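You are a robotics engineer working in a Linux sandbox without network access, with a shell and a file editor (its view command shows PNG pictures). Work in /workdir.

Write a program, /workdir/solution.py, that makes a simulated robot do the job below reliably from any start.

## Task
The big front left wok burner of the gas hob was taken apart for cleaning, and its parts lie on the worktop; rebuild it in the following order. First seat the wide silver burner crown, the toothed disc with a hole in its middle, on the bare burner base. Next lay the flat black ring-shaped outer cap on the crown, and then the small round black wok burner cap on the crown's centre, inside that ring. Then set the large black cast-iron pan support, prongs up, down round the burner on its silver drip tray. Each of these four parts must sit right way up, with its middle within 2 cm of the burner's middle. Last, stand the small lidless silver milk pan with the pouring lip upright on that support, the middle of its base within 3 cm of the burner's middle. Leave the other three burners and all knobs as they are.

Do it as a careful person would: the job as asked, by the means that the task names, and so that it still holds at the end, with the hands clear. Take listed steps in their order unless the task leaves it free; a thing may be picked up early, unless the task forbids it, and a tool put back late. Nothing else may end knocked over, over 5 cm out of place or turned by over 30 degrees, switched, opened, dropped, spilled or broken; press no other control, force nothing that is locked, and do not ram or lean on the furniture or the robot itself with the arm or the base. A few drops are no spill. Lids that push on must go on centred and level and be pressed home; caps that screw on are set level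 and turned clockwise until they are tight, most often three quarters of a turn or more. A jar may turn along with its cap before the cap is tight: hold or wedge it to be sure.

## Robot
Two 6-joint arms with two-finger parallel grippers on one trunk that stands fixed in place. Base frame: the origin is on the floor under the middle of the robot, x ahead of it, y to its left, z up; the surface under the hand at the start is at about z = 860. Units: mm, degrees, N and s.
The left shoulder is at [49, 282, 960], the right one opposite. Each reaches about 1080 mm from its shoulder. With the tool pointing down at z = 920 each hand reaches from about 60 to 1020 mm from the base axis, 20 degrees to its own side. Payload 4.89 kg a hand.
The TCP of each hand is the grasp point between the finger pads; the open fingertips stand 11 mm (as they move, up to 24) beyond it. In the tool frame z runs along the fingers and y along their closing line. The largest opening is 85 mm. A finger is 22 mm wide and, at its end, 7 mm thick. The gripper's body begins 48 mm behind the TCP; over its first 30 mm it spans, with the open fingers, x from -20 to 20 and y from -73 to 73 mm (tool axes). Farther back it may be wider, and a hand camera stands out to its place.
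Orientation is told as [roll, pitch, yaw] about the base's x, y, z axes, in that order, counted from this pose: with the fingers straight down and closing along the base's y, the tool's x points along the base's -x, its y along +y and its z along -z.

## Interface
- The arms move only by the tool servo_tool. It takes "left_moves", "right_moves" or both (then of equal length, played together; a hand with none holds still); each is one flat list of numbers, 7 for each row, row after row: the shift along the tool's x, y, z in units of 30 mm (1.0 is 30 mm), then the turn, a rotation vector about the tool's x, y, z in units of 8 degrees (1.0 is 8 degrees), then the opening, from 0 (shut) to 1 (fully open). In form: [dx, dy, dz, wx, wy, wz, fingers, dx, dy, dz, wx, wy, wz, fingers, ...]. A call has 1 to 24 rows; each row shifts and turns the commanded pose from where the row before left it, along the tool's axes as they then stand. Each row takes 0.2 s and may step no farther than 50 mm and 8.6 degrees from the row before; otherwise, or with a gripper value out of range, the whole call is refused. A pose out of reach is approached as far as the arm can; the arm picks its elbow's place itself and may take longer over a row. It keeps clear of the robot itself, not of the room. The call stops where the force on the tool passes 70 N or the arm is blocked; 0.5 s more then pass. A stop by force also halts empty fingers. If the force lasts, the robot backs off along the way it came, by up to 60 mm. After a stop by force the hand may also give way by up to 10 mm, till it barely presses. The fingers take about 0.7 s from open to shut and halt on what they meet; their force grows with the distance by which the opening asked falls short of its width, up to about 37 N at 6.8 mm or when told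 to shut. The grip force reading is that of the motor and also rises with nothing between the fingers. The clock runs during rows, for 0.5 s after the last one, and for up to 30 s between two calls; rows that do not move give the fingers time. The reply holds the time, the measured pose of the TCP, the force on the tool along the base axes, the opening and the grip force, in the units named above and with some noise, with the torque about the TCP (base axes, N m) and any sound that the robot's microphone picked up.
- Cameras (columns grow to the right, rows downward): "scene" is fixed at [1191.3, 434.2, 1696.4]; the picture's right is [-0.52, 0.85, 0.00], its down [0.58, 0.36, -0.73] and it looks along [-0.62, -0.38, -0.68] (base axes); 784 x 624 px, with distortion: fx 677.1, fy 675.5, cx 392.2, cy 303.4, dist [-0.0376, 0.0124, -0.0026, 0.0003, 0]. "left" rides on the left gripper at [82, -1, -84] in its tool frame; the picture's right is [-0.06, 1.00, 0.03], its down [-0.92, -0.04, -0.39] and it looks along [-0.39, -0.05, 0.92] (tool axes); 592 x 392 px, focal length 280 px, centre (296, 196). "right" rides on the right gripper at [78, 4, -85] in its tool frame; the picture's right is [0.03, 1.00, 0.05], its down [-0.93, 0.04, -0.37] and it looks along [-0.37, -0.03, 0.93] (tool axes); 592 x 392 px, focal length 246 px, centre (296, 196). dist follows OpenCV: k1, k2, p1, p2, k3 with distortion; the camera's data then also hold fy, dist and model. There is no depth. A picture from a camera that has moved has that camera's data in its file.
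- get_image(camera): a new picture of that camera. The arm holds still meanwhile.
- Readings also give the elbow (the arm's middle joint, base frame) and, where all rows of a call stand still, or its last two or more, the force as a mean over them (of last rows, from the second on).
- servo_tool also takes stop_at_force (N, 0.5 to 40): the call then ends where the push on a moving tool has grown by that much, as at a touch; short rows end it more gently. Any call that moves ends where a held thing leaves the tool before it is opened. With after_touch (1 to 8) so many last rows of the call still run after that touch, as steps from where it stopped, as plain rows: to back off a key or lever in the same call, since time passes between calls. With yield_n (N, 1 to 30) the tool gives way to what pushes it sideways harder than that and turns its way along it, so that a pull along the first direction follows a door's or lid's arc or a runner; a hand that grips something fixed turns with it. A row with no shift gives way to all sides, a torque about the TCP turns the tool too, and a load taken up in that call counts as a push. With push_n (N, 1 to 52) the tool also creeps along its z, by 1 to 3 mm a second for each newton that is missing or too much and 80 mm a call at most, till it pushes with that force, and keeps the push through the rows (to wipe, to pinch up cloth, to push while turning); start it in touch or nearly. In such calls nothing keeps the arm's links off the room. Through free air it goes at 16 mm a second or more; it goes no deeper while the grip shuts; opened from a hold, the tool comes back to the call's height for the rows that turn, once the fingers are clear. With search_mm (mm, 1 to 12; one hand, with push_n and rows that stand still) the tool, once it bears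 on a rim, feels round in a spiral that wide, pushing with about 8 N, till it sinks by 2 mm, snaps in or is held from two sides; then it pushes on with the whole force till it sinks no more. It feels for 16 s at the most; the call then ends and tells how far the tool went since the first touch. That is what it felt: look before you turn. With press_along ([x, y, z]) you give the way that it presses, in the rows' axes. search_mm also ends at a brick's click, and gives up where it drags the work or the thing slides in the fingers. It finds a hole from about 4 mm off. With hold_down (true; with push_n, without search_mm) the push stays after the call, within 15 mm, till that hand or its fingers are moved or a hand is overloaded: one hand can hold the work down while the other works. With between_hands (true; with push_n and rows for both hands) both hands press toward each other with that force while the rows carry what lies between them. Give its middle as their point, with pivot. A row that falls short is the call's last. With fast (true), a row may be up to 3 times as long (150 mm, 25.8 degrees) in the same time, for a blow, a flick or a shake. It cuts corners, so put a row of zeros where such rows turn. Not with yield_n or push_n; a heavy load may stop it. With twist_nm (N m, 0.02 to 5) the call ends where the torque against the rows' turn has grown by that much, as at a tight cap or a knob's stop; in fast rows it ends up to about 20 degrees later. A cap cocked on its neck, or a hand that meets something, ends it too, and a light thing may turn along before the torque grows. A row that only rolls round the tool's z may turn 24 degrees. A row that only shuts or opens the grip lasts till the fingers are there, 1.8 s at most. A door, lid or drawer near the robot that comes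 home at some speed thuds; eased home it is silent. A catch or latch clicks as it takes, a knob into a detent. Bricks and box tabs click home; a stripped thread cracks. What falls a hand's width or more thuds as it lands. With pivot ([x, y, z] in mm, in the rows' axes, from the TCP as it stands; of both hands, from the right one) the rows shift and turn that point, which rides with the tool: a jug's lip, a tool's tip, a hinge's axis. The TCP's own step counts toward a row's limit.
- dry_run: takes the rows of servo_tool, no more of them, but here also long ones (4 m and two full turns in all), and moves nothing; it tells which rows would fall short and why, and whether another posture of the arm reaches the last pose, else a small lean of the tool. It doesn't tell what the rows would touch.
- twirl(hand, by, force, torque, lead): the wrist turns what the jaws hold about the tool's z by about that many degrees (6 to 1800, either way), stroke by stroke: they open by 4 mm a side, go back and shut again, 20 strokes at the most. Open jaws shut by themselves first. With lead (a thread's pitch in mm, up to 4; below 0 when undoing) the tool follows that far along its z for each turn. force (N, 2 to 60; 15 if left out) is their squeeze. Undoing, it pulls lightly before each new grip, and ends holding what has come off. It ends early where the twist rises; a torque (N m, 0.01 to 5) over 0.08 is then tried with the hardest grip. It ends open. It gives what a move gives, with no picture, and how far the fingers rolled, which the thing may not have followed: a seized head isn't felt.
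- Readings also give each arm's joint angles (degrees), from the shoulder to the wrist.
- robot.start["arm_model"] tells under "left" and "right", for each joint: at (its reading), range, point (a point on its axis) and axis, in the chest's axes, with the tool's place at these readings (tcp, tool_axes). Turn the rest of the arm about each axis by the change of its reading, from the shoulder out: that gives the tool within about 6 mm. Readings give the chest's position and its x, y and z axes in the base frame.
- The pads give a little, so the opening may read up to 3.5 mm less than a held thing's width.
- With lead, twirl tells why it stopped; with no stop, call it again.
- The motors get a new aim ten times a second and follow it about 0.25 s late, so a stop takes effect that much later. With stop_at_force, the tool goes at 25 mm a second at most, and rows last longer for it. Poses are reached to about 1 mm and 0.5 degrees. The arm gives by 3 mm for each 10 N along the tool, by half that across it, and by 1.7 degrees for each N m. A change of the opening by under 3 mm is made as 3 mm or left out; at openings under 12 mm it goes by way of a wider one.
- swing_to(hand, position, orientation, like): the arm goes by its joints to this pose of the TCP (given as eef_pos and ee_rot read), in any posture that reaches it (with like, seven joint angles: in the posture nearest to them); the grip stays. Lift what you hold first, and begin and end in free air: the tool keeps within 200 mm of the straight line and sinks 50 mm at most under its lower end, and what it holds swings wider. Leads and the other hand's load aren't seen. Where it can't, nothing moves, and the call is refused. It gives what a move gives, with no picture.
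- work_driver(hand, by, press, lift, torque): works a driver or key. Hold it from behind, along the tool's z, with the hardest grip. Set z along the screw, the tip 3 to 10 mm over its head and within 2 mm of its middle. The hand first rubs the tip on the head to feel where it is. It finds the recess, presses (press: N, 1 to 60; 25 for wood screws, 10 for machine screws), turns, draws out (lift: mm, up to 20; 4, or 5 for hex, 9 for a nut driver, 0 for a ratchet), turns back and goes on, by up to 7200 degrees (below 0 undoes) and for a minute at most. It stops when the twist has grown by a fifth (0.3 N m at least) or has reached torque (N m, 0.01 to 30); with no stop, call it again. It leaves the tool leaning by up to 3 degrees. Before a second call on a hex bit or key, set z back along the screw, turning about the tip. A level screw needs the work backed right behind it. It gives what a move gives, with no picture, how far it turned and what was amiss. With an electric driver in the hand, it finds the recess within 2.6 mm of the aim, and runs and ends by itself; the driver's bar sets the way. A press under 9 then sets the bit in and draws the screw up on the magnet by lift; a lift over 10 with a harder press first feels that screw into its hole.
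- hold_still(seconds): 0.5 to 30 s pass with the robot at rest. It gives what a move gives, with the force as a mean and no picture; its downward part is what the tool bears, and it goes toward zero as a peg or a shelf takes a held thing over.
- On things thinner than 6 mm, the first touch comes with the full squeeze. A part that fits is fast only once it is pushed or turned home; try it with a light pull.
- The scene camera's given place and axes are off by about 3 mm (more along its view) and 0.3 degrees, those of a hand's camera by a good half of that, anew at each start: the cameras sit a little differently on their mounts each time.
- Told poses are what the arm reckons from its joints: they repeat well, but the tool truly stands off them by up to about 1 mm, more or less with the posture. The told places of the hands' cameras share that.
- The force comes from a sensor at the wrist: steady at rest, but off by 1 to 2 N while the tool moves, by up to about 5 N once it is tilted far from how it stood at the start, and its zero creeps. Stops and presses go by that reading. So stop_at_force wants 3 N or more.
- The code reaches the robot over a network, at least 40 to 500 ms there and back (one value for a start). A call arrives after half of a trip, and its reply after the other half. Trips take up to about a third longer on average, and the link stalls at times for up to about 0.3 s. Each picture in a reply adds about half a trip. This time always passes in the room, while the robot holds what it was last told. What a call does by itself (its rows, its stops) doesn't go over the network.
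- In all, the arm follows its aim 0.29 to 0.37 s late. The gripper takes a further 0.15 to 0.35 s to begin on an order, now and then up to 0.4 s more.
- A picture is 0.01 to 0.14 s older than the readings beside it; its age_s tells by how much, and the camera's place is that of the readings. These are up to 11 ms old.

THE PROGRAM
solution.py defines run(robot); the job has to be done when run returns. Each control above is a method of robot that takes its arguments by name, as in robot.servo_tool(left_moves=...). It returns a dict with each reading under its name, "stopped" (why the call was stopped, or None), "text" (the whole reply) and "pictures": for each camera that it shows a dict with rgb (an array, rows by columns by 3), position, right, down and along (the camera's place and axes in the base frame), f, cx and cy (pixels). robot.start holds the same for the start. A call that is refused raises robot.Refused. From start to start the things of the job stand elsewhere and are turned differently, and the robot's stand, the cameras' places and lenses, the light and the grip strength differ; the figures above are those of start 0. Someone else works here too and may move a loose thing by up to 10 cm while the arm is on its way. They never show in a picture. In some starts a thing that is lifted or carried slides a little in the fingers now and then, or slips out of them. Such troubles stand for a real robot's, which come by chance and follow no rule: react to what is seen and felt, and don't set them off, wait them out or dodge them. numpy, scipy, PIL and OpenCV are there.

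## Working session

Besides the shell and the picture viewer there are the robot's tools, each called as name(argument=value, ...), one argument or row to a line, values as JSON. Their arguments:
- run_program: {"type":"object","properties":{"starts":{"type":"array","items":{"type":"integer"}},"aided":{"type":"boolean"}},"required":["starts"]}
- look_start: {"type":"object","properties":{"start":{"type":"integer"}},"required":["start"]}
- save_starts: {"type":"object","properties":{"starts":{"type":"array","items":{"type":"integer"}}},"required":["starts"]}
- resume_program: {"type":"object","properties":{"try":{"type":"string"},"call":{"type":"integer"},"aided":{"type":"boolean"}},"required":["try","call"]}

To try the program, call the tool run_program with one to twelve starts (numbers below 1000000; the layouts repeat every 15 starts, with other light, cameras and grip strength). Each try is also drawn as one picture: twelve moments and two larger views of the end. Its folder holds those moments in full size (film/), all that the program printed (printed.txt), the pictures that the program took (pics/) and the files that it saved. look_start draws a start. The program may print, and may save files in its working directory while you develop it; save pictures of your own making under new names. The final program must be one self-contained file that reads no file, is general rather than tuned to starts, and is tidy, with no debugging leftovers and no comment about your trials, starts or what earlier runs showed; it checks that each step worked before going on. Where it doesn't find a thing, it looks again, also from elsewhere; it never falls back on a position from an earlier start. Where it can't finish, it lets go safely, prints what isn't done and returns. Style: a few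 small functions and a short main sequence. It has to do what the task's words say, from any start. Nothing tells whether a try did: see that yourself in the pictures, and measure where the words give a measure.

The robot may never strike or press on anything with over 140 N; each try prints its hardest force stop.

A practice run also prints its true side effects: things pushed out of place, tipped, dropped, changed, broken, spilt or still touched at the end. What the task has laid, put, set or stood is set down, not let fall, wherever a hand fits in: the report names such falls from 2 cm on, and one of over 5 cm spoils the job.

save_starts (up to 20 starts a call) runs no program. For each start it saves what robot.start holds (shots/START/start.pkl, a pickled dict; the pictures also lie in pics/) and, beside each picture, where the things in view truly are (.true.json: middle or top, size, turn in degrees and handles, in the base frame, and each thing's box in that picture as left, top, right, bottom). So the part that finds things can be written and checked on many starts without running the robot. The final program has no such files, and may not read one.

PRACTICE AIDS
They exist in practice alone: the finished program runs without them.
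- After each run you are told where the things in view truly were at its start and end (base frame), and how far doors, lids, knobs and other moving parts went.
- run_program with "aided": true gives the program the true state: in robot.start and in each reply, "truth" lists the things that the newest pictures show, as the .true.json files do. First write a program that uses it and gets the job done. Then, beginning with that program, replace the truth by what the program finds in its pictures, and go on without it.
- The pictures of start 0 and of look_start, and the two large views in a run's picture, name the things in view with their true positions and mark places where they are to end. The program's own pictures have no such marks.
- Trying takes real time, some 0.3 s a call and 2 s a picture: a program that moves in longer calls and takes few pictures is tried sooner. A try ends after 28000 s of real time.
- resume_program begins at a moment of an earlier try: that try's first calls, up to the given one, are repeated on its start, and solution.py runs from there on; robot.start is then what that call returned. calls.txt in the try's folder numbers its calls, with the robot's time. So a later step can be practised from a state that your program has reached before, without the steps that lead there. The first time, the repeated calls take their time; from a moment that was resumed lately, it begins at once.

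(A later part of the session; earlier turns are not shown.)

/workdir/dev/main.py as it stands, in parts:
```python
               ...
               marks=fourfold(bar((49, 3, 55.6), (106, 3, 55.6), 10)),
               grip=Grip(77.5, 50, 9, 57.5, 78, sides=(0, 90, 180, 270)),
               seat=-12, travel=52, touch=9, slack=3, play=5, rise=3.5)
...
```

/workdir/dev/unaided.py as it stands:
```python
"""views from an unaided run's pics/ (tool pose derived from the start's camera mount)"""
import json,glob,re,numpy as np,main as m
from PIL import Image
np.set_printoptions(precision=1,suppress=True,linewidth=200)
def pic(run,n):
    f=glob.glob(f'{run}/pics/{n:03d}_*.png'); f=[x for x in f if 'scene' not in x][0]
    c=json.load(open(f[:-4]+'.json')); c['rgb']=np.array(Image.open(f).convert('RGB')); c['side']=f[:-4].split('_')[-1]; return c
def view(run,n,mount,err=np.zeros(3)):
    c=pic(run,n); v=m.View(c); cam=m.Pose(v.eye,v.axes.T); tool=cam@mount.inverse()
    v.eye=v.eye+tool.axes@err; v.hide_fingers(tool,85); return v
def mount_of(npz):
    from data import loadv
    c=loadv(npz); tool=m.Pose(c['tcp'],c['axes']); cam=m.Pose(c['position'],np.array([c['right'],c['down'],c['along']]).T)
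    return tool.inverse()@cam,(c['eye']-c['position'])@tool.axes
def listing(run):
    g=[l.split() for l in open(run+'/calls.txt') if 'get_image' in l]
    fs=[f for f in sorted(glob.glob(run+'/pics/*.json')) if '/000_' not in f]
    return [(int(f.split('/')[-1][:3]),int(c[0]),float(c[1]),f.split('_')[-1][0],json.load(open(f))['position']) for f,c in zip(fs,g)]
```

```bash
cd /workdir; ls; ls dev; cat dev/mk.sh; cat dev/seq.py; cat dev/sheet.py
```

```text
dev
pics
runs
shots
solution.py
start0
tab.py
a1.py
bias.py
calib.py
case.py
data.py
dbg.py
dig.py
draw.py
e1.py
e2.py
e3.py
e4.py
ed.py
fake.py
lg.sh
lib0.py
main.py
main_v1.py
main_v10.py
main_v11.py
main_v12.py
main_v13.py
main_v14.py
main_v2.py
main_v3.py
main_v4.py
main_v5.py
main_v6.py
main_v7.py
main_v8.py
main_v9.py
mk.sh
models.py
mont.py
off.pkl
r2000.py
replay.py
seq.py
sheet.py
show.py
t1.py
t10.py
t11.py
t12.py
t13.py
t14.py
t15.py
t16.py
t17.py
t18.py
t19.py
t2.pkl
t2.py
t20.py
t21.py
t22.py
t23.py
t24.py
t25.py
t2b.py
t3.py
t4.py
t5.py
t6.py
t7.py
t8.py
t9.py
t_depth.py
t_drop.py
t_dry.py
t_flip.py
t_nudge.py
t_res.py
t_ring.py
t_x.py
tiles.py
unaided.py
v1.py
vis.py
#!/bin/sh
cd /workdir && cat dev/main.py dev/dbg.py > solution.py && python -c "import solution"
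import glob,sys,numpy as np
from unaided import listing
for pat in sys.argv[1:]:
  for run in sorted(glob.glob(f'../runs/{pat}')):
    L=listing(run)
    print(run.split('start')[1],len(L),' '.join(f"{n}{s}({p[0]/10:.0f},{p[1]/10:.0f},{p[2]/10-86:.0f})" for n,c,t,s,p in L[9:]));print()
import glob,sys,numpy as np,cv2
from unaided import listing,pic
tiles=[];ends=[]
for pat in sys.argv[1:]:
  for run in sorted(glob.glob(f'../runs/{pat}')):
    L=listing(run)
    # last left picture over the burner before the last pan grasp
    k=max(i for i,(n,c,t,s,p) in enumerate(L[:-4]) if s=='l' and p[0]>700 and 1165<p[2]<1235)
    for idx,out in ((k,tiles),(len(L)-1,ends)):
        im=pic(run,L[idx][0])['rgb'][:,:,::-1].copy()
        im=im[0:300,100:400] if True else im
        im=np.clip(255*(im/255.)**0.6,0,255).astype(np.uint8)
        cv2.putText(im,run.split('start')[1],(5,20),0,0.7,(0,255,255),2); out.append(im)
def sheet(t,name):
    while len(t)%5: t.append(t[0]*0)
    cv2.imwrite(name,np.vstack([np.hstack(t[i:i+5]) for i in range(0,len(t),5)]))
sheet(tiles,'/tmp/caps.png');sheet(ends,'/tmp/ends.png')
```

```bash
cd /workdir/dev; sed -n 305,530p main.py
```

```text
    found = []
    for view in views:
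        middle = view.eye + view.axes[2] * (np.mean(heights) - view.eye[2]) / view.axes[2, 2] - [50, 0, 0]
        shifts = grid((230, 400, np.ptp(heights) / 2), (4, 4, 28))
        scores, pixels = view.agreement(part.rims[::3], Pose(middle), shifts), view.project(middle + shifts)
        for _ in range(4):
            best = scores.argmax()
            scores[np.linalg.norm(pixels - pixels[best], axis=1) < 20] = -1
            pose = fit([view], part.rims, Pose(middle + shifts[best]), (20, 2, 0, 0))[0]
            marks = [other.agreement(part.rims, pose, grid((8, 8, 0), (2, 2, 1))).max() * other.shows_colour(part, pose)
                     for other in views]
            found.append((sorted(marks)[-2], pose))
    return [pose for mark, pose in sorted(found, key=lambda item: -item[0]) if mark > 0.3]


def likely_turns(views, part, pose):
    """The pose at the best yaw within each sixth of a turn, best first."""
    if not len(part.marks):
        return [pose]
    sectors = [[pose.turned(UP * yaw) for yaw in range(first, first + 60)] for first in range(0, 360, 60)]
    return best_guesses(views, part.marks, [best_guesses(views, part.marks, poses)[0] for poses in sectors])


def likeliest(fits):
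    """The best confirmed of these fits; in a near tie, the first."""
    return max(fits, key=lambda item: item[1] + 0.06 * (item is fits[0]))


def evidence(views, edges, pose):
    return len(edges) * sum(view.agreement(edges, pose)[0] for view in views)


def measure(views, part, guess, size_doubt):
    """The part's pose in close views, or None if they do not show it near the guess.

    Without a doubt in size, the guess is where the part was set down, and most likely nearly right.
    """
    leaning = [guess.turned(heading(side) * tilt) for side in range(0, 360, 60) for tilt in (12, 24)]
    others = best_guesses(views, part.rims[::3], [guess] + leaning, grid((24, 24, 20), (2, 2, 4)))[:3]
    near = best_guesses(views, part.rims, [guess], grid((6, 6, 0), (1, 1, 1)))[0]
    fits = []
    for pose in [guess if size_doubt else near] + others:
        tilt_doubt = 1 if pose is near else 10
        pose = fit(views, part.edges, pose, (10, tilt_doubt, 0, size_doubt))[0]
        fits.append(likeliest([fit(views, part.edges, turned, (10, tilt_doubt, 2, size_doubt), (1.5, 1, 1))
                               for turned in likely_turns(views, part, pose)]))
    pose, share = likeliest(fits)
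    if part.underside is not None:
        other, other_share = fit(views, part.underside, pose, (3, 3, 0, size_doubt))
        if evidence(views, part.underside, other) * other_share > 1.3 * evidence(views, part.edges, pose) * share:
            pose, share = part.grip.overturned(other), other_share
    sure = share > 0.53 and abs(pose.size - 1) < 0.07 and any(view.shows_colour(part, pose) for view in views)
    return pose if sure else None


def measure_held(view, part, tool, held):
    """The part's pose in the tool frame, allowing for its having slid or swung between the pads; or None."""
    swung = [tool @ Pose(axes=turn(angles)) @ held for angles in grid((4, 18, 0), (2, 3, 1))]
    guesses = best_guesses([view], part.edges[::2], swung, grid((12, 0, 6), (0.75, 1, 1.5)) @ tool.axes.T)[:4]
    fits = [fit([view], part.edges, guess, (3, 1.5, 2, 0), (4, 3, 2, 1.5, 1, 1)) for guess in [tool @ held, *guesses]]
    pose, share = likeliest(fits)
    return tool.inverse() @ pose if share > 0.45 else None


# ---------------------------------------------------------------- moving

class Hand:
    def __init__(self, robot, side):
        self.robot, self.side, self.state = robot, side, robot.start
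        self.base = np.add(robot.start["arm_model"][side]["point"][0], robot.start["chest position"])
        self.home = Pose([380, 560 * np.sign(self.base[1]), 1230], FINGERS_DOWN)
        self.opening = FULLY_OPEN
        self.camera_error, self.camera_share = np.zeros(3), 0  # from the best confirmed fit of the fingers

    def read(self, name):
        return np.array(self.state[f"{self.side}_{name}"])

    @property
    def pose(self):
        axes = Rotation.from_euler("xyz", self.read("ee_rot"), degrees=True).as_matrix()
        return Pose(self.read("eef_pos"), axes @ FINGERS_DOWN)

    def squeezes(self):
        return self.read("finger_gap") > self.opening + 4

    def holds(self, part):
        return self.squeezes() and self.read("finger_force") > 8 and abs(self.read("finger_gap") - part.grip.width) < 6

    def posture(self, pose):
        """The bearing of the arm's plane, its stretch, the wrist's roll and its height over the shoulder."""
        wrist = pose.point - 242 * pose.axes[:, 2] - self.base
        plane = bearing(wrist) + np.sign(self.base[1]) * np.degrees(np.arcsin(min(1, 134 / across(wrist))))
        link = np.cross(pose.axes[:, 2], heading(plane + 90))
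        link /= np.linalg.norm(link)
        forearm = wrist - 100 * link
        return plane, np.hypot(forearm @ heading(plane), forearm[2]), bearing(-link @ pose.axes), forearm[2]

    def strain(self, pose, rise):
        """How awkward it is to come down to a pose from that high; infinite if out of reach or too low for the arm."""
        _, stretch, roll, height = self.posture(pose + UP * rise)
        if not (195 < stretch < 811 and abs(roll) < 160 and height - rise > 70):
            return np.inf
        return 0.3 * max(0, stretch - 780, 320 - stretch) + 0.03 * abs(roll) + 0.2 * max(0, abs(roll) - 100)

    def drawn_in(self, pose):
        """The pose, brought toward the shoulder as far as the arm's length demands."""
        while self.posture(pose)[1] > 812:
            pose += -3 * heading(bearing(pose.point - self.base))
        return pose

    def above(self, point, offset):
        """The most upright pose within reach that has the point at this place in the tool frame."""
        for lean in range(0, 50, 2):
            axes = turn(heading(bearing(point - self.base) - 90) * lean) @ FINGERS_DOWN
            pose = Pose(point - axes @ offset, axes)
            if self.posture(pose)[1] < 800:
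                break
        return self.drawn_in(pose)

    def send(self, rows, **stop):
        for first in range(0, len(rows), 24):
            moves = [float(value) for row in rows[first:first + 24] for value in (*row, self.opening / FULLY_OPEN)]
            try:
                self.state = self.robot.servo_tool(**{f"{self.side}_moves": moves}, **stop)
            except self.robot.Refused:
                return False
            if self.state["stopped"]:
                return False
        return True

    def go(self, goal, step=40.0, **stop):
        """Moves in a straight line, rolling the way that the wrist can. False if it was stopped."""
        start, yaws, leans = self.pose, [], []
        for pose in (start, goal):
            plane = self.posture(pose)[0]
            leans.append(heading(bearing(pose.axes[:, 2]) - 90) * (180 - pose.tilt))
            yaws.append(plane + (bearing(turn(-leans[-1]) @ pose.axes[:, 1]) - plane + 90) % 360 - 180)
        way, angle = goal.point - start.point, abs(yaws[1] - yaws[0]) + np.linalg.norm(leans[1] - leans[0])
        count = int(max(np.linalg.norm(way) / step, angle / 8)) + 1
        axes = [turn(lean) @ turn(UP * yaw) @ FINGERS_DOWN
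                for yaw, lean in zip(np.linspace(*yaws, count + 1), np.linspace(*leans, count + 1))]
        rows = [[*(way @ now / count / 30), *(turn_vector(now.T @ then) / 8)] for now, then in zip(axes, axes[1:])]
        return self.send(rows + [[0] * 6], **stop)

    def set_fingers(self, opening):
        self.opening = min(float(opening), FULLY_OPEN)
        self.send([[0] * 6])

    def pinch(self, part, grasp):
        """Goes down round the part, feeling for what is in the way, and shuts if the fingers got deep enough."""
        grip = part.grip
        self.opening = grip.opening
        if self.go(grasp + UP * 30, step=5, stop_at_force=6) and self.go(grasp + UP * 8, step=4, stop_at_force=5):
            if not self.go(grasp + UP * -grip.feel, step=1.2, stop_at_force=4):
                self.go(self.pose + UP * (finger_length(grip.width) - finger_length(grip.opening) - 0.7))
        if self.pose.point[2] - grasp.point[2] < grip.depth + 1.5:
            self.set_fingers(grip.width - SQUEEZE)
        return self.holds(part)

    def lower(self, part, goal):
        """Goes above the goal, then down until it touches, but not so deep that a finger wedges beside the hub."""
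        self.go(goal + UP * max(12, self.pose.point[2] - goal.point[2]), step=10)
        if self.go(goal + UP * 10, step=4, stop_at_force=part.touch):
            self.go(goal + UP * (part.rest - 6), step=1.2, stop_at_force=part.touch)

    def withdraw(self, height):
        """Lets go with little opening and rises clear."""
        if self.squeezes():
            self.set_fingers(self.read("finger_gap") + 8)
        self.go(self.drawn_in(self.pose + UP * 30), step=8)
        self.go(self.drawn_in(self.pose + UP * max(50, height - self.pose.point[2])))

    def park(self):
        if across(self.pose.point - self.home.point) > 20:
            self.go(self.home)

    def look(self):
        """Takes a picture. The open fingers in it tell how far the camera sits off its given place."""
        view = View(self.robot.get_image(camera=self.side)["pictures"][self.side])
        tool, gap = self.pose, self.read("finger_gap")
        if gap > FULLY_OPEN - 1.5:
            for shift in grid((3, 3, 6), (6, 6, 6)):
                seen, share = fit([view], FINGERS, tool @ Pose(shift), (4, 0, 0, 0), (12, 8, 5, 3, 2, 1.5))
                if share > self.camera_share:
                    self.camera_error, self.camera_share = (tool.point - seen.point) @ tool.axes, share
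        view.eye += tool.axes @ self.camera_error
        view.hide_fingers(tool, gap)
        return view

    def look_at(self, point, distance, aside=0):
        """Takes a picture of a point from as straight above it as the arm reaches."""
        self.opening = FULLY_OPEN
        self.go(self.above(point, [80 - distance / 4, aside, distance - 84]))
        return self.look()


def crowding(tool, grip, obstacles):
    """How near the fingers, knuckles and camera come to obstacles, each given as its top's middle and its radius."""
    tip = finger_length(grip.width)
    balls = [((80, 0, -84), 50)]
    for side in (1, -1):
        balls += [((0, side * (grip.width / 2 + 4), tip), 24), ((0, side * (grip.opening / 2 + 15), tip - 60), 30)]
    depth = 0
    for (middle, size), (top, radius) in itertools.product(balls, obstacles):
        apart = tool(middle) - top
        depth += max(0, size - np.hypot(max(0, across(apart) - radius), max(0, apart[2])))
    return depth


def hand_over(part, giver, taker, grip):
    """Turns the held part over by passing it from hand to hand. False if the taker did not get it."""
    side = np.sign(taker.base[1])
    meeting = Pose([555, 0, 1180], turn(heading(-60 * side - 90) * 90) @ turn(UP * 65 * side) @ FINGERS_DOWN)
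    opposite = grip.inverse() @ part.grip.overturned(Pose()).turned(UP * 90 * side) @ grip
    back = -50 * meeting.axes[:, 2]
    taker.opening = part.grip.opening
    if (giver.go(giver.pose + UP * 20, step=6) and giver.go(giver.drawn_in(giver.pose + UP * 150))
            and giver.go(meeting @ opposite) and taker.go(meeting + 3 * back) and taker.go(meeting + back)
            and taker.go(giver.pose @ opposite, step=5, stop_at_force=8)):
        taker.set_fingers(part.grip.width - SQUEEZE)
    (giver if taker.holds(part) else taker).set_fingers(part.grip.opening)
    taker.go(taker.pose + back, step=10)
    giver.go(Pose(meeting.point - [0, 300 * side, 0], FINGERS_DOWN))
    taker.go(Pose(meeting.point + [0, 150 * side, -100], FINGERS_DOWN))
    return taker.holds(part)
```

```bash
cd /workdir/dev; cat dbg.py | head -70; cat lg.sh; cat unaided.py; ls ../runs | tail -30
```

```text
# ======== development wrapper
import json as _json, time as _time
np.set_printoptions(precision=1, suppress=True, linewidth=200)
_S = dict(n=0, truth={}, t=0)
_TN = {'crown':('wok burner crown',14.2),'ring cap':('ring-shaped outer burner cap',2.1),'centre cap':('wok burner cap',4.5),'pan support':('large pan support',27.8),'milk pan':('milk pan',49.2),'burner base':('wok burner base',0)}
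def _log(*a):
    with open('log.txt', 'a') as f: print('%5.0f' % _S['t'], *a, file=f)
def _p(p): return None if p is None else '%s tilt %.1f yaw %.0f size %.3f' % (p.point, p.tilt, bearing(p.axes[:, 0]), p.size)
def _true(part):
    t = _S['truth'].get(_TN[part.name][0])
    if not t: return ''
    c = np.array(t.get('centre', t.get('top'))) - UP * _TN[part.name][1]
    if part is PAN: c += -heading(t['yaw']) * 76 + heading(t['yaw'] + 90) * 3
    return '| TRUE %s tilt %s yaw %s' % (c, t.get('tilt'), t.get('yaw'))
class _R:
    def __init__(s, r): s.r = r
    def __getattr__(s, k): return getattr(s.r, k)
    def swing_to(s, **k):
        try: return s.r.swing_to(**k)
        except s.r.Refused as e: _log('     refused', e); raise
    def get_image(s, camera):
        r = s.r.get_image(camera=camera); _S['pic'] = r['pictures'][camera]
        t = r.get('truth') or []; t = t['things'] if isinstance(t, dict) else t
        _S['truth'] = {x['name']: x for x in t}; return r
def _wrap(owner, name, after):
    f = globals()[name] if owner is None else getattr(owner, name)
    def g(*a, **k):
        _S['fits'] = [] if name.startswith('measure') else _S.get('fits', [])
        r = f(*a, **k); after(r, *a, **k); return r
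    if owner is None: globals()[name] = g
    else: setattr(owner, name, g)
def _look(v, h):
    _S['n'] += 1; v.n = _S['n']
    np.savez_compressed('v%03d.npz' % v.n, meta=_json.dumps(dict(tag='', side=h.side, truth=list(_S['truth'].values()), gap=float(h.read('finger_gap')))), tcp=h.pose.point, axes=h.pose.axes, eye=v.eye, **_S['pic'])
def _send(ok, h, rows, **k):
    _S['t'] = h.state['time_s']
    if 'like' in k: _log('     swing', h.side, ok, h.pose.point, h.read('joint angles'), 'gap', h.read('finger_gap'))
    if not ok: _log('     stop', (h.state['stopped'] or ' ' * 11 + 'REFUSED')[11:75], h.pose.point, 'F', h.read('ft_force'), 'gap', h.read('finger_gap'))
def _go(ok, h, goal, *a, **k):
    e = h.pose.point - goal.point
    if ok and np.linalg.norm(e) > 2.5: _log('     SHORT', e)
    if h.pose.tilt < 125: _log('     side', h.side, ok, e, turn_vector(h.pose.axes.T @ goal.axes), h.read('joint angles'), 'gap', h.read('finger_gap'), h.read('ft_force'))
    if k.get('step') == 1.2: _log('     slow end - aim', e, 'F', h.read('ft_force'))
def _rec(kind, **k):
    with open('cases.jsonl', 'a') as f: print(_json.dumps(dict(kind=kind, **{a: ([b.point.tolist(), b.axes.tolist(), b.size] if isinstance(b, Pose) else b) for a, b in k.items()})), file=f)
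_sh = lambda n: ' '.join('%.2f' % s for s in _S['fits'][-n:])
_wrap(Hand, 'look', _look); _wrap(Hand, 'send', _send); _wrap(Hand, 'go', _go)
def _fit(r, views, edges, guess, doubt, *a):
    _S['fits'].append(r[1])
    if doubt == (3, 0.5, 0.5, 0): _log('   pre v%d' % views[0].n, r[0].point - guess.point, '%.2f' % r[1])
_wrap(None, 'fit', _fit); _wrap(None, 'likeliest', lambda r, f: _S.update(share=r[1]))
_wrap(None, 'sightings', lambda r, v, part, h: (_log(' sighted v%d' % v[0].n, part.name, *[p.point.round() for p in r[:5]]), _rec('sight', views=[x.n for x in v], part=part.name, heights=list(h))))
_wrap(None, 'measure', lambda r, v, part, g, **k: (_log(' measure v%d' % v[0].n, part.name, _p(r), 'sh %.2f' % _S['share'], _true(part)), _rec('measure', views=[x.n for x in v], part=part.name, guess=g, result=r, **k)))
_wrap(None, 'measure_held', lambda r, v, part, tool, held: (_log('   held v%d' % v.n, _p(r and tool @ r), 'slid', r and r.point - held.point, r and turn_vector(r.axes @ held.axes.T), 'sh', _sh(4), _true(part)), _rec('held', views=[v.n], part=part.name, tool=tool, held=held, result=r)))
_wrap(Job, 'plan', lambda r, j, part, s, g: _log(' plan', part.name, r and (r.hand.side, 'sides %.0f %.0f lean %.0f twist %.0f' % (bearing(r.start.axes[:, 0]), bearing(r.goal.axes[:, 0]), 180 - r.grip.tilt, bearing(r.grip.axes[:, 1]) - 90)), 'goal', g.point))
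_wrap(Job, 'take', lambda r, j, part, p: _log('   take', bool(r), 'gap', p.hand.read('finger_gap'), 'N', p.hand.read('finger_force'), 'off', p.hand.pose.point - (p.start @ p.grip).point))
_wrap(Job, 'is_seated', lambda r, j, part, p: across(p.point - j.seat(part).point) < 40 and _log('SEATED' if r else 'NOT SEATED', part.name, p.point - j.seat(part).point, 'tilt %.1f' % p.tilt))
Part.__repr__ = lambda s: s.name
_run = run
def run(robot):
    _run(_R(robot)); print('end', _S['t'], 's,', _S['n'], 'pictures')
grep -v "sighted\|slow end\|SHORT" /workdir/runs/$1*/log.txt | cut -c1-175 | sed 's/the force on the tool changed by as much as w*//; s/ size [0-9.]*//'
"""views from an unaided run's pics/ (tool pose derived from the start's camera mount)"""
import json,glob,re,numpy as np,main as m
from PIL import Image
np.set_printoptions(precision=1,suppress=True,linewidth=200)
def pic(run,n):
    f=glob.glob(f'{run}/pics/{n:03d}_*.png'); f=[x for x in f if 'scene' not in x][0]
    c=json.load(open(f[:-4]+'.json')); c['rgb']=np.array(Image.open(f).convert('RGB')); c['side']=f[:-4].split('_')[-1]; return c
def view(run,n,mount,err=np.zeros(3)):
    c=pic(run,n); v=m.View(c); cam=m.Pose(v.eye,v.axes.T); tool=cam@mount.inverse()
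    v.eye=v.eye+tool.axes@err; v.hide_fingers(tool,85); return v
def mount_of(npz):
    from data import loadv
    c=loadv(npz); tool=m.Pose(c['tcp'],c['axes']); cam=m.Pose(c['position'],np.array([c['right'],c['down'],c['along']]).T)
    return tool.inverse()@cam,(c['eye']-c['position'])@tool.axes
def listing(run):
    g=[l.split() for l in open(run+'/calls.txt') if 'get_image' in l]
    fs=[f for f in sorted(glob.glob(run+'/pics/*.json')) if '/000_' not in f]
    return [(int(f.split('/')[-1][:3]),int(c[0]),float(c[1]),f.split('_')[-1][0],json.load(open(f))['position']) for f,c in zip(fs,g)]
051_start45005
051_start45010
053_start60000
053_start60001
053_start60002
053_start60003
053_start60004
053_start60005
053_start60006
053_start60007
055_start60000
056_start45003
056_start45012
057_start75000
057_start75001
057_start75002
057_start75003
057_start75004
057_start75005
057_start75006
057_start75007
058_start75008
058_start75009
058_start75010
058_start75011
058_start75012
058_start75013
058_start75014
060_start75014
061_start75014
```

```bash
cd /workdir; grep -h "plan pan support" runs/0[23456]*/log.txt | sed 's/.*sides/sides/' | awk '{print $5, $7, $9,$10,$11,$12}' | sort -n | uniq -c | tail -50
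```

```text
      1 0 -90') [482.3 418.5 862.1] 
      1 0 -90') [491.9 485.4 863.9] 
     16 0 -90') [847.5 218.3 924.6] 
      1 0 -90') [847.6 218.4 925.7] 
      1 0 -90') [853.3 287.1 913.9] 
      2 0 -90') [854.2 218.8 919.3] 
      3 0 -90') [854.2 218.9 919.8] 
      2 0 -90') [866.4 242.8 915.1] 
      1 0 -90') [867.5 243.4 914.5] 
      1 0 -90') [877.9 97.1 925.1] 
      1 0 -90') [878.1 96.6 924.9] 
      1 0 -90') [882.3 270.3 921.3] 
      1 0 -90') [882.5 271.3 920.4] 
      1 0 -90') [883.7 130.6 919.4] 
      2 0 -90') [903.5 201.1 908.4] 
      1 0 -90') [909. 53. 923.3] 
      1 0 -90') [934.2 165.6 914.8] 
      1 0 -90') [934.6 165. 914.5] 
      9 0 90') [847.5 218.3 924.6] 
      4 0 90') [848. 219. 925.] 
      1 0 90') [876.4 282.9 921. ]
      1 0 90') [876.6 282.4 919.7] 
      1 0 90') [877.3 96.7 925.2] 
      2 0 90') [882.2 271.5 921.6] 
      1 0 90') [909.5 206.8 908.2] 
      1 0 90') [934.6 165. 914.5] 
      1 5 90') [908.3 54.4 923.1] 
      1 5 90') [909.4 53.8 923.1] 
      1 10 -90') [599. 349.2 855.7] 
```

```bash
cd /workdir/dev; sed -i 's/grip=Grip(77.5, 50, 9, 57.5, 78, sides=(0, 90, 180, 270)),/grip=Grip(77.5, 45, 9, 57.5, 78, sides=(0, 90, 180, 270), corner=0.3),  # as deep as the ring cap allows/' main.py; grep -n "Grip(77.5" main.py; awk 'length>120' main.py; cp main.py main_v15.py; sh mk.sh
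```

```text
189:               grip=Grip(77.5, 45, 9, 57.5, 78, sides=(0, 90, 180, 270), corner=0.3),  # as deep as the ring cap allows
```

run_program(
  starts=[75014,75012],
  aided=true,
)

```text
start 75014: the program ran to its end; ended at 786 s after 387 calls; force stops 0; side effects: none; picture: runs/062_start75014/film.png
truly, at the start (base frame, mm): wok burner crown middle [541.0, 119.0, 882.0], turned -130.0 degrees; wok burner base top [848.0, 219.0, 937.0], turned -84.0 degrees; ring-shaped outer burner cap middle [595.0, -33.0, 869.0], turned 96.0 degrees; wok burner head top [541.0, 119.0, 887.0], turned -130.0 degrees; wok burner cap middle [673.0, -260.0, 872.0], turned -5.0 degrees; large pan support middle [476.0, 413.0, 895.0], turned 135.0 degrees; wok burner drip tray top [848.0, 219.0, 925.0], turned -84.0 degrees; milk pan middle [523.0, -441.0, 917.0], turned -95.0 degrees; wok burner top [476.0, 413.0, 923.0], turned 136.0 degrees; back right burner knob middle [786.0, -73.0, 946.0], turned to 0.0 degrees (shut 0.0, open 180.0); small burner knob middle [792.0, -134.0, 946.0], turned to 0.0 degrees (shut 0.0, open 180.0); back left burner knob middle [780.0, -12.0, 946.0], turned to 0.0 degrees (shut 0.0, open 180.0); back right burner knob top middle [786.0, -73.0, 933.0], slid to -0.0 (shut 0.0, open 3.0); small burner knob top middle [792.0, -134.0, 933.0], slid to -0.0 (shut 0.0, open 3.0); back left burner knob top middle [780.0, -12.0, 933.0], slid to -0.0 (shut 0.0, open 3.0); wok burner knob middle [774.0, 48.0, 946.0], turned to 0.0 degrees (shut 0.0, open 180.0)
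truly, at the end (base frame, mm): wok burner crown middle [848.0, 218.0, 952.0], turned -112.0 degrees; ring-shaped outer burner cap middle [847.0, 217.0, 957.0], turned 66.0 degrees; wok burner head top [848.0, 218.0, 957.0], turned -112.0 degrees; large pan support middle [847.0, 219.0, 953.0], turned 155.0 degrees; milk pan middle [831.0, 143.0, 1030.0], turned -101.0 degrees; wok burner top [847.0, 219.0, 981.0], turned 156.0 degrees; sponge middle [442.0, 631.0, 884.0]; measuring jug middle [584.0, -818.0, 940.0], turned -60.0 degrees
truly, parts that move: back right burner knob turns from 0 (shut) to 180 (open) degrees: 0 at the start, 0 to 0 on the way, 0 at the end; small burner knob turns from 0 (shut) to 180 (open) degrees: 0 at the start, 0 to 0 on the way, 0 at the end; back left burner knob turns from 0 (shut) to 180 (open) degrees: 0 at the start, 0 to 0 on the way, 0 at the end; back right burner knob top slides from 0 (shut) to 3 (open) mm: -0 at the start, -0 to -0 on the way, -0 at the end; small burner knob top slides from 0 (shut) to 3 (open) mm: -0 at the start, -0 to -0 on the way, -0 at the end; back left burner knob top slides from 0 (shut) to 3 (open) mm: -0 at the start, -0 to -0 on the way, -0 at the end; wok burner knob turns from 0 (shut) to 180 (open) degrees: 0 at the start, 0 to 0 on the way, 0 at the end; battery drawer slides from 0 (shut) to 82 (open) mm: 0 at the start, 0 to 0 on the way, 0 at the end
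end 785.4 s, 110 pictures

start 75012: the program ran to its end; ended at 467 s after 227 calls; force stops 0; side effects: none; picture: runs/062_start75012/film.png
truly, at the start (base frame, mm): wok burner crown middle [536.0, 142.0, 871.0], turned 0.0 degrees; wok burner base top [935.0, 165.0, 926.0], turned -93.0 degrees; ring-shaped outer burner cap middle [638.0, -19.0, 858.0], turned -87.0 degrees; wok burner head top [536.0, 142.0, 876.0], turned 0.0 degrees; wok burner cap middle [553.0, -152.0, 861.0], turned 62.0 degrees; large pan support middle [599.0, 350.0, 884.0], turned 161.0 degrees; wok burner drip tray top [935.0, 165.0, 914.0], turned -93.0 degrees; milk pan middle [552.0, -410.0, 906.0], turned -85.0 degrees; wok burner top [599.0, 350.0, 912.0], turned 162.0 degrees; small burner knob middle [829.0, -175.0, 935.0], turned to 0.0 degrees (shut 0.0, open 180.0); small burner knob top middle [829.0, -175.0, 922.0], slid to -0.0 (shut 0.0, open 3.0); back right burner knob middle [832.0, -114.0, 935.0], turned to 0.0 degrees (shut 0.0, open 180.0); back right burner knob top middle [832.0, -114.0, 922.0], slid to -0.0 (shut 0.0, open 3.0); back left burner knob middle [835.0, -53.0, 935.0], turned to 0.0 degrees (shut 0.0, open 180.0); back left burner knob top middle [835.0, -53.0, 922.0], slid to -0.0 (shut 0.0, open 3.0); wok burner knob middle [838.0, 7.0, 935.0], turned to 0.0 degrees (shut 0.0, open 180.0)
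truly, at the end (base frame, mm): wok burner crown middle [934.0, 166.0, 941.0], turned 37.0 degrees; ring-shaped outer burner cap middle [934.0, 166.0, 946.0], turned -158.0 degrees; wok burner head top [934.0, 166.0, 946.0], turned 37.0 degrees; large pan support middle [936.0, 165.0, 942.0], turned -55.0 degrees; milk pan middle [896.0, 103.0, 1019.0], turned -120.0 degrees; wok burner top [936.0, 165.0, 970.0], turned -54.0 degrees; measuring jug middle [505.0, -784.0, 929.0], turned -98.0 degrees
truly, parts that move: small burner knob turns from 0 (shut) to 180 (open) degrees: 0 at the start, 0 to 0 on the way, 0 at the end; small burner knob top slides from 0 (shut) to 3 (open) mm: -0 at the start, -0 to -0 on the way, -0 at the end; back right burner knob turns from 0 (shut) to 180 (open) degrees: 0 at the start, 0 to 0 on the way, 0 at the end; back right burner knob top slides from 0 (shut) to 3 (open) mm: -0 at the start, -0 to -0 on the way, -0 at the end; back left burner knob turns from 0 (shut) to 180 (open) degrees: 0 at the start, 0 to 0 on the way, 0 at the end; back left burner knob top slides from 0 (shut) to 3 (open) mm: -0 at the start, -0 to -0 on the way, -0 at the end; wok burner knob turns from 0 (shut) to 180 (open) degrees: 0 at the start, 0 to 0 on the way, 0 at the end; battery drawer slides from 0 (shut) to 82 (open) mm: 0 at the start, 0 to 0 on the way, 0 at the end
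end 467.0 s, 63 pictures
```

```bash
cd /workdir/dev; sh lg.sh 062_start75014 | grep -v "^ *[0-9]* *pre" | cut -c1-150 | tail -n +8
```

```text
   86    held v15 [847.5 217.1 951.6] tilt 0.2 yaw 90 slid [-0.2  1.9  8.2] [-4.9 -0.7  0.7] sh 0.76 0.77 0.72 0.74 | TRUE [848.  217.  950.8] tilt 1 
   93      stop row 12 (left hand):  [846.9 252.6 972.9] F [-0.1  0.2 -0.7] gap 36.7
  101  measure v16 crown [846.  217.4 938. ] tilt 1.3 yaw -107 sh 0.70 | TRUE [847.  218.  937.8] tilt 0 yaw -113.0
  101 SEATED crown [-0.7 -0.2  0.4] tilt 1.3
  114  measure v18 ring cap [594.8 -33.7 866.8] tilt 0.4 yaw -0 sh 0.97 | TRUE [595.  -33.  866.9] tilt 0 yaw 96.0
  114  plan ring cap ('left', 'sides -120 -150 lean 0 twist 90') goal [846.  217.4 955.1]
  135      stop row 12 (left hand):  [571.3 -74.6 889.4] F [ 0.2  0.2 -0.1] gap 42.2
  138    held v21 [594.5 -34.6 867. ] tilt 0.2 yaw -120 slid [-0.1 -0.9 -0. ] [0.2 0.1 0. ] sh 0.78 0.79 0.59 0.78 | TRUE [595.  -34.  867.9] tilt 0 y
  138    take True gap 25.2 N 22.3 off [ 0.1 -0.1  0.1]
  150    held v22 [845.5 216.4 981.4] tilt 0.3 yaw -150 slid [-0.  -0.  -0.3] [-0.1 -0.1 -0. ] sh 0.73 0.59 0.57 0.50 | TRUE [846.  216.  981.9] tilt 
  166  measure v23 ring cap [845.2 216.1 954.4] tilt 0.3 yaw -150 sh 0.70 | TRUE [846.  217.  954.9] tilt 0 yaw 65.0
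  166 SEATED ring cap [-1.2 -1.2 -0.6] tilt 0.3
  178  measure v25 centre cap [ 672.3 -260.4  866.6] tilt 0.8 yaw -0 sh 0.96 | TRUE [ 673.  -260.   867.5] tilt 0 yaw -5.0
  178  plan centre cap ('left', 'sides 105 -150 lean 10 twist 90') goal [846.4 217.2 958.1]
  200    held v28 [ 672.6 -260.6  867.6] tilt 0.3 yaw 105 slid [ 0.8  0.4 -1.4] [-0.4  0.4 -0.1] sh 0.92 0.90 0.87 0.93 | TRUE [ 673.  -260.   867.5] 
  200    take True gap 59.8 N 21.4 off [-0.2 -0.1 -0.6]
  210    held v29 [844.3 221.3 990.9] tilt 5.6 yaw -151 slid [ 4.6  1.3 -6.6] [-4.8 -0.1 -0.1] sh 0.46 0.47 0.53 0.43 | TRUE [844.  218.  983.5] tilt 
  216      stop row 11 (left hand):  [849.1 212.2 983.5] F [ 1.5  0.6 -0.1] gap 59.5
  226  measure v30 centre cap [846.8 212.6 960.7] tilt 7.0 yaw -150 sh 0.84 | TRUE [847.  214.  960.5] tilt 6 yaw 95.0
  226  measure v30 ring cap [845.4 216.4 954.6] tilt 0.6 yaw -150 sh 0.76 | TRUE [846.  217.  954.9] tilt 0 yaw 65.0
  226 NOT SEATED centre cap [ 0.2 -4.9  2.6] tilt 7.0
  226  plan centre cap ('left', 'sides -59 -150 lean 0 twist 90') goal [846.6 217.6 958.1]
  242    held v33 [847.5 212.2 960.5] tilt 7.7 yaw -60 slid [-0.4 -0.7  1.6] [1.  0.3 0. ] sh 0.83 0.81 0.81 0.78 | TRUE [847.  213.  960.5] tilt 7 ya
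  242    take True gap 59.5 N 21.7 off [0.1 0.1 1.4]
  248      stop row 9 (left hand): the held thing left the tool; the commanded p [ 846.8  216.1 1008.4] F [-0.1 -0.2 -0.7] gap 48.3
  255  measure v34 centre cap [844.6 203.4 960.9] tilt 2.4 yaw -150 sh 0.81 | TRUE [845.  204.  961.5] tilt 1 yaw 49.0
  255 NOT SEATED centre cap [ -2.  -14.2   2.8] tilt 2.4
  255  plan centre cap ('left', 'sides -60 -90 lean 15 twist -90') goal [ 672.3 -260.4  866.6]
  274    held v37 [844.6 204.  961.6] tilt 0.6 yaw -60 slid [0.7 0.  0. ] [-0.1 -0.6 -0. ] sh 0.73 0.73 0.50 0.48 | TRUE [845.  204.  961.5] tilt 1 ya
  274    take True gap 59.8 N 21.7 off [-0.7  0.3  0.5]
  282    held v38 [ 675.4 -261.3  979.3] tilt 0.8 yaw -90 slid [0.9 0.3 0.2] [-0.6 -0.1 -0.2] sh 0.74 0.71 0.77 0.71 | TRUE [ 675.  -261.   979.5] til
  295      stop row 13 (left hand):  [ 668.9 -260.6  889.9] F [-0.4 -0.4 -0.6] gap 59.5
  313  measure v39 centre cap [ 672.1 -260.9  866.6] tilt 0.9 yaw -90 sh 0.96 | TRUE [ 673.  -260.   867.5] tilt 0 yaw 23.0
  323  measure v41 ring cap [846.6 216.6 954.3] tilt 0.4 yaw -150 sh 0.83 | TRUE [847.  217.  954.9] tilt 0 yaw 66.0
  323 SEATED ring cap [-1.3 -0.5 -0.8] tilt 0.4
  323  plan centre cap ('left', 'sides 105 -150 lean 10 twist 90') goal [847.9 217.1 958.1]
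  342    held v44 [ 672.7 -260.8  867.3] tilt 0.5 yaw 105 slid [ 0.7  0.2 -0.5] [-0.3  0.2 -0.1] sh 0.94 0.94 0.91 0.60 | TRUE [ 673.  -261.   867.5] 
  342    take True gap 59.2 N 21.6 off [-0.1  0.2  0.1]
  347      stop row 6 (left hand): the held thing left the tool; the commanded p [ 653.  -242.2 1016.3] F [-0.3 -0.1 -1.2] gap 47.9
  362  measure v45 centre cap [ 666.1 -257.3  866.9] tilt 0.7 yaw 105 sh 0.94 | TRUE [ 667.  -257.   867.5] tilt 0 yaw 25.0
  362  plan centre cap ('left', 'sides 90 -150 lean 5 twist 90') goal [847.9 217.1 958.1]
  385    held v48 [ 666.5 -257.3  866.9] tilt 0.4 yaw 90 slid [0.  0.2 0.4] [-0.1  0.1 -0. ] sh 0.98 0.95 0.87 0.98 | TRUE [ 667.  -257.   867.5] tilt
  385    take True gap 59.5 N 21.9 off [0.5 0.3 0.5]
  395    held v49 [849.8 215.7 980.3] tilt 0.8 yaw -150 slid [-1.  -0.3  0.6] [1.  0.1 0.1] sh 0.67 0.52 0.66 0.57 | TRUE [849.  217.  981.5] tilt 0 y
  403      stop row 15 (left hand):  [848.3 217.2 980.4] F [ 0.7 -0.3 -0.9] gap 59.5
  413  measure v50 centre cap [848.1 217.7 957.3] tilt 0.8 yaw -150 sh 0.68 | TRUE [848.  218.  957.5] tilt 0 yaw 145.0
  413  measure v50 ring cap [846.6 216.8 954.1] tilt 0.7 yaw -150 sh 0.83 | TRUE [847.  217.  954.9] tilt 0 yaw 66.0
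  413 SEATED centre cap [ 0.1  0.3 -0.7] tilt 0.8
  420  measure v52 pan support [475.2 410.9 867.9] tilt 0.3 yaw 0 sh 0.84 | TRUE [476.  413.  867.2] tilt 0 yaw 135.0
  420  plan pan support ('left', 'sides 90 110 lean 0 twist -90') goal [846.7 217.6 926. ]
  435    held v55 [474.9 411.7 868.6] tilt 0.4 yaw 90 slid [ 1.4 -0.3 -0.2] [0.6 0.6 0. ] sh 0.62 0.47 0.48 0.35 | TRUE [476.  412.  867.2] tilt 0 yaw
  435    take True gap 57.5 N 22.1 off [0.5 0.7 1. ]
  443      stop row 3 (left hand): the held thing left the tool; the commanded p [ 533.9  369.6 1019.2] F [-0.4  0.3 -0.8] gap 45.2
  451  measure v56 pan support None sh 0.20 | TRUE [562.  295.  870.2] tilt 1 yaw 154.0
  487  measure v65 pan support [562.1 293.3 869.7] tilt 1.1 yaw -161 sh 0.84 | TRUE [562.  295.  870.2] tilt 1 yaw 154.0
  493  measure v67 centre cap [847.9 217.5 957.6] tilt 1.0 yaw -150 sh 0.70 | TRUE [848.  218.  957.5] tilt 0 yaw 145.0
  493  measure v67 ring cap [846.4 216.7 954.2] tilt 0.8 yaw -150 sh 0.85 | TRUE [847.  217.  954.9] tilt 0 yaw 66.0
  493 SEATED centre cap [ 0.1  0.3 -0.5] tilt 1.0
  493  plan pan support ('left', 'sides 109 110 lean 0 twist -90') goal [846.7 217.6 926. ]
  511    held v70 [562.  294.3 870.6] tilt 0.9 yaw 109 slid [-0.   0.  -1.3] [ 0.5 -1.  -0.2] sh 0.42 0.66 0.37 0.50 | TRUE [562.  294.  870.2] tilt 1
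  511    take True gap 58.1 N 22.0 off [ 0.2  1.1 -0.4]
  521    held v71 [846.7 219.  988.6] tilt 1.7 yaw 110 slid [-0.1  1.1  1.9] [-1.2 -0.4  0.2] sh 0.36 0.41 0.50 0.40 | TRUE [847.  218.  988.2] tilt 2
  530      stop row 14 (left hand):  [821.6 290.6 980.8] F [-0.2  0.6 -5.7] gap 58.1
  540  measure v72 pan support [846.8 216.2 925.5] tilt 0.3 yaw 110 sh 0.69 | TRUE [847.  218.  925.2] tilt 0 yaw 155.0
  540  measure v72 ring cap [846.1 216.2 954.8] tilt 0.9 yaw -150 sh 0.71 | TRUE [847.  217.  954.9] tilt 0 yaw 66.0
  540 SEATED pan support [ 0.  -1.5 -0.5] tilt 0.3
  552  measure v74 milk pan [ 533.9 -368.2  867.5] tilt 1.0 yaw -95 sh 0.84 | TRUE [ 532.6 -365.6  867.8] tilt 0 yaw -95.0
  552  plan milk pan ('right', 'sides -95 -100 lean 38 twist 0') goal [846.8 216.2 981.6]
  569    held v77 [ 532.5 -367.8  867.6] tilt 0.3 yaw -95 slid [ 1.  -0.3 -0.3] [0.2 0.3 0.4] sh 0.83 0.87 0.71 0.85 | TRUE [ 531.6 -366.6  866.8] til
  569    take True gap 24.8 N 21.8 off [-1.6  0.2 -0.1]
  576      stop row 12 (right hand): the held thing left the tool; the commanded [ 542.5 -193.9  965.9] F [ 0.6  1.1 -1.1] gap 12.9
  586  measure v78 milk pan None sh 0.21 | TRUE [ 550.  -179.3  867.8] tilt 0 yaw -93.0
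  622  measure v87 milk pan [ 550.8 -181.7  867. ] tilt 0.7 yaw -93 sh 0.80 | TRUE [ 550.  -179.3  867.8] tilt 0 yaw -93.0
  633  measure v89 pan support [846.7 216.2 925.7] tilt 0.3 yaw -160 sh 0.67 | TRUE [847.  218.  925.2] tilt 0 yaw 155.0
  633  measure v89 ring cap [846.1 216.  955.3] tilt 0.6 yaw -150 sh 0.79 | TRUE [847.  217.  954.9] tilt 0 yaw 66.0
  633 SEATED pan support [-0.1 -1.5 -0.2] tilt 0.3
  633  plan milk pan ('right', 'sides -93 -100 lean 38 twist 0') goal [846.7 216.2 981.6]
  655    held v92 [ 548.5 -181.2  867.5] tilt 0.7 yaw -93 slid [ 1.1 -0.8 -1. ] [0.7 0.5 0.2] sh 0.95 0.76 0.87 0.77 | TRUE [ 549.  -180.3  866.8] til
  655    take True gap 24.8 N 22.2 off [-1.5  0.9  0.2]
  661      stop row 8 (right hand): the held thing left the tool; the commanded  [553.4 -94.9 965.4] F [-0.1  1.7 -0.5] gap 12.2
  672  measure v93 milk pan None sh 0.18 | TRUE [559.9 -69.7 867.8] tilt 0 yaw -96.0
  709  measure v102 milk pan [560.4 -72.6 867.4] tilt 1.0 yaw -95 sh 0.73 | TRUE [559.9 -69.7 867.8] tilt 0 yaw -96.0
  720  measure v104 pan support [846.7 216.  925.4] tilt 0.3 yaw -70 sh 0.72 | TRUE [847.  218.  925.2] tilt 0 yaw 155.0
  720  measure v104 ring cap [846.  215.8 955. ] tilt 0.7 yaw -150 sh 0.75 | TRUE [847.  217.  954.9] tilt 0 yaw 66.0
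  720 SEATED pan support [-0.1 -1.7 -0.5] tilt 0.3
  720  plan milk pan ('right', 'sides -95 -100 lean 38 twist 0') goal [846.7 216.  981.6]
  743    held v107 [558.4 -71.8 868.5] tilt 0.6 yaw -95 slid [ 2.  -0.3 -1.1] [0.4 0.6 0.2] sh 0.85 0.74 0.88 0.74 | TRUE [558.9 -70.7 866.8] tilt 1 y
  743    take True gap 24.8 N 22.2 off [-2.   0.2 -0.7]
  756    held v108 [ 845.4  221.1 1020.1] tilt 4.2 yaw -100 slid [ 4.3 -2.4  1.1] [1.6 3.1 1. ] sh 0.81 0.71 0.75 0.84 | TRUE [ 847.2  217.3 1016.8] t
  764      stop row 14 (right hand): [ 827.   111.8 1043.3] F [ 0.5  1.7 -1.1] gap 24.8
  780  measure v109 milk pan [848.6 214.  981. ] tilt 0.8 yaw -101 sh 0.81 | TRUE [848.4 217.  980.8] tilt 0 yaw -101.0
  780 SEATED milk pan [ 1.9 -2.  -0.6] tilt 0.8
```

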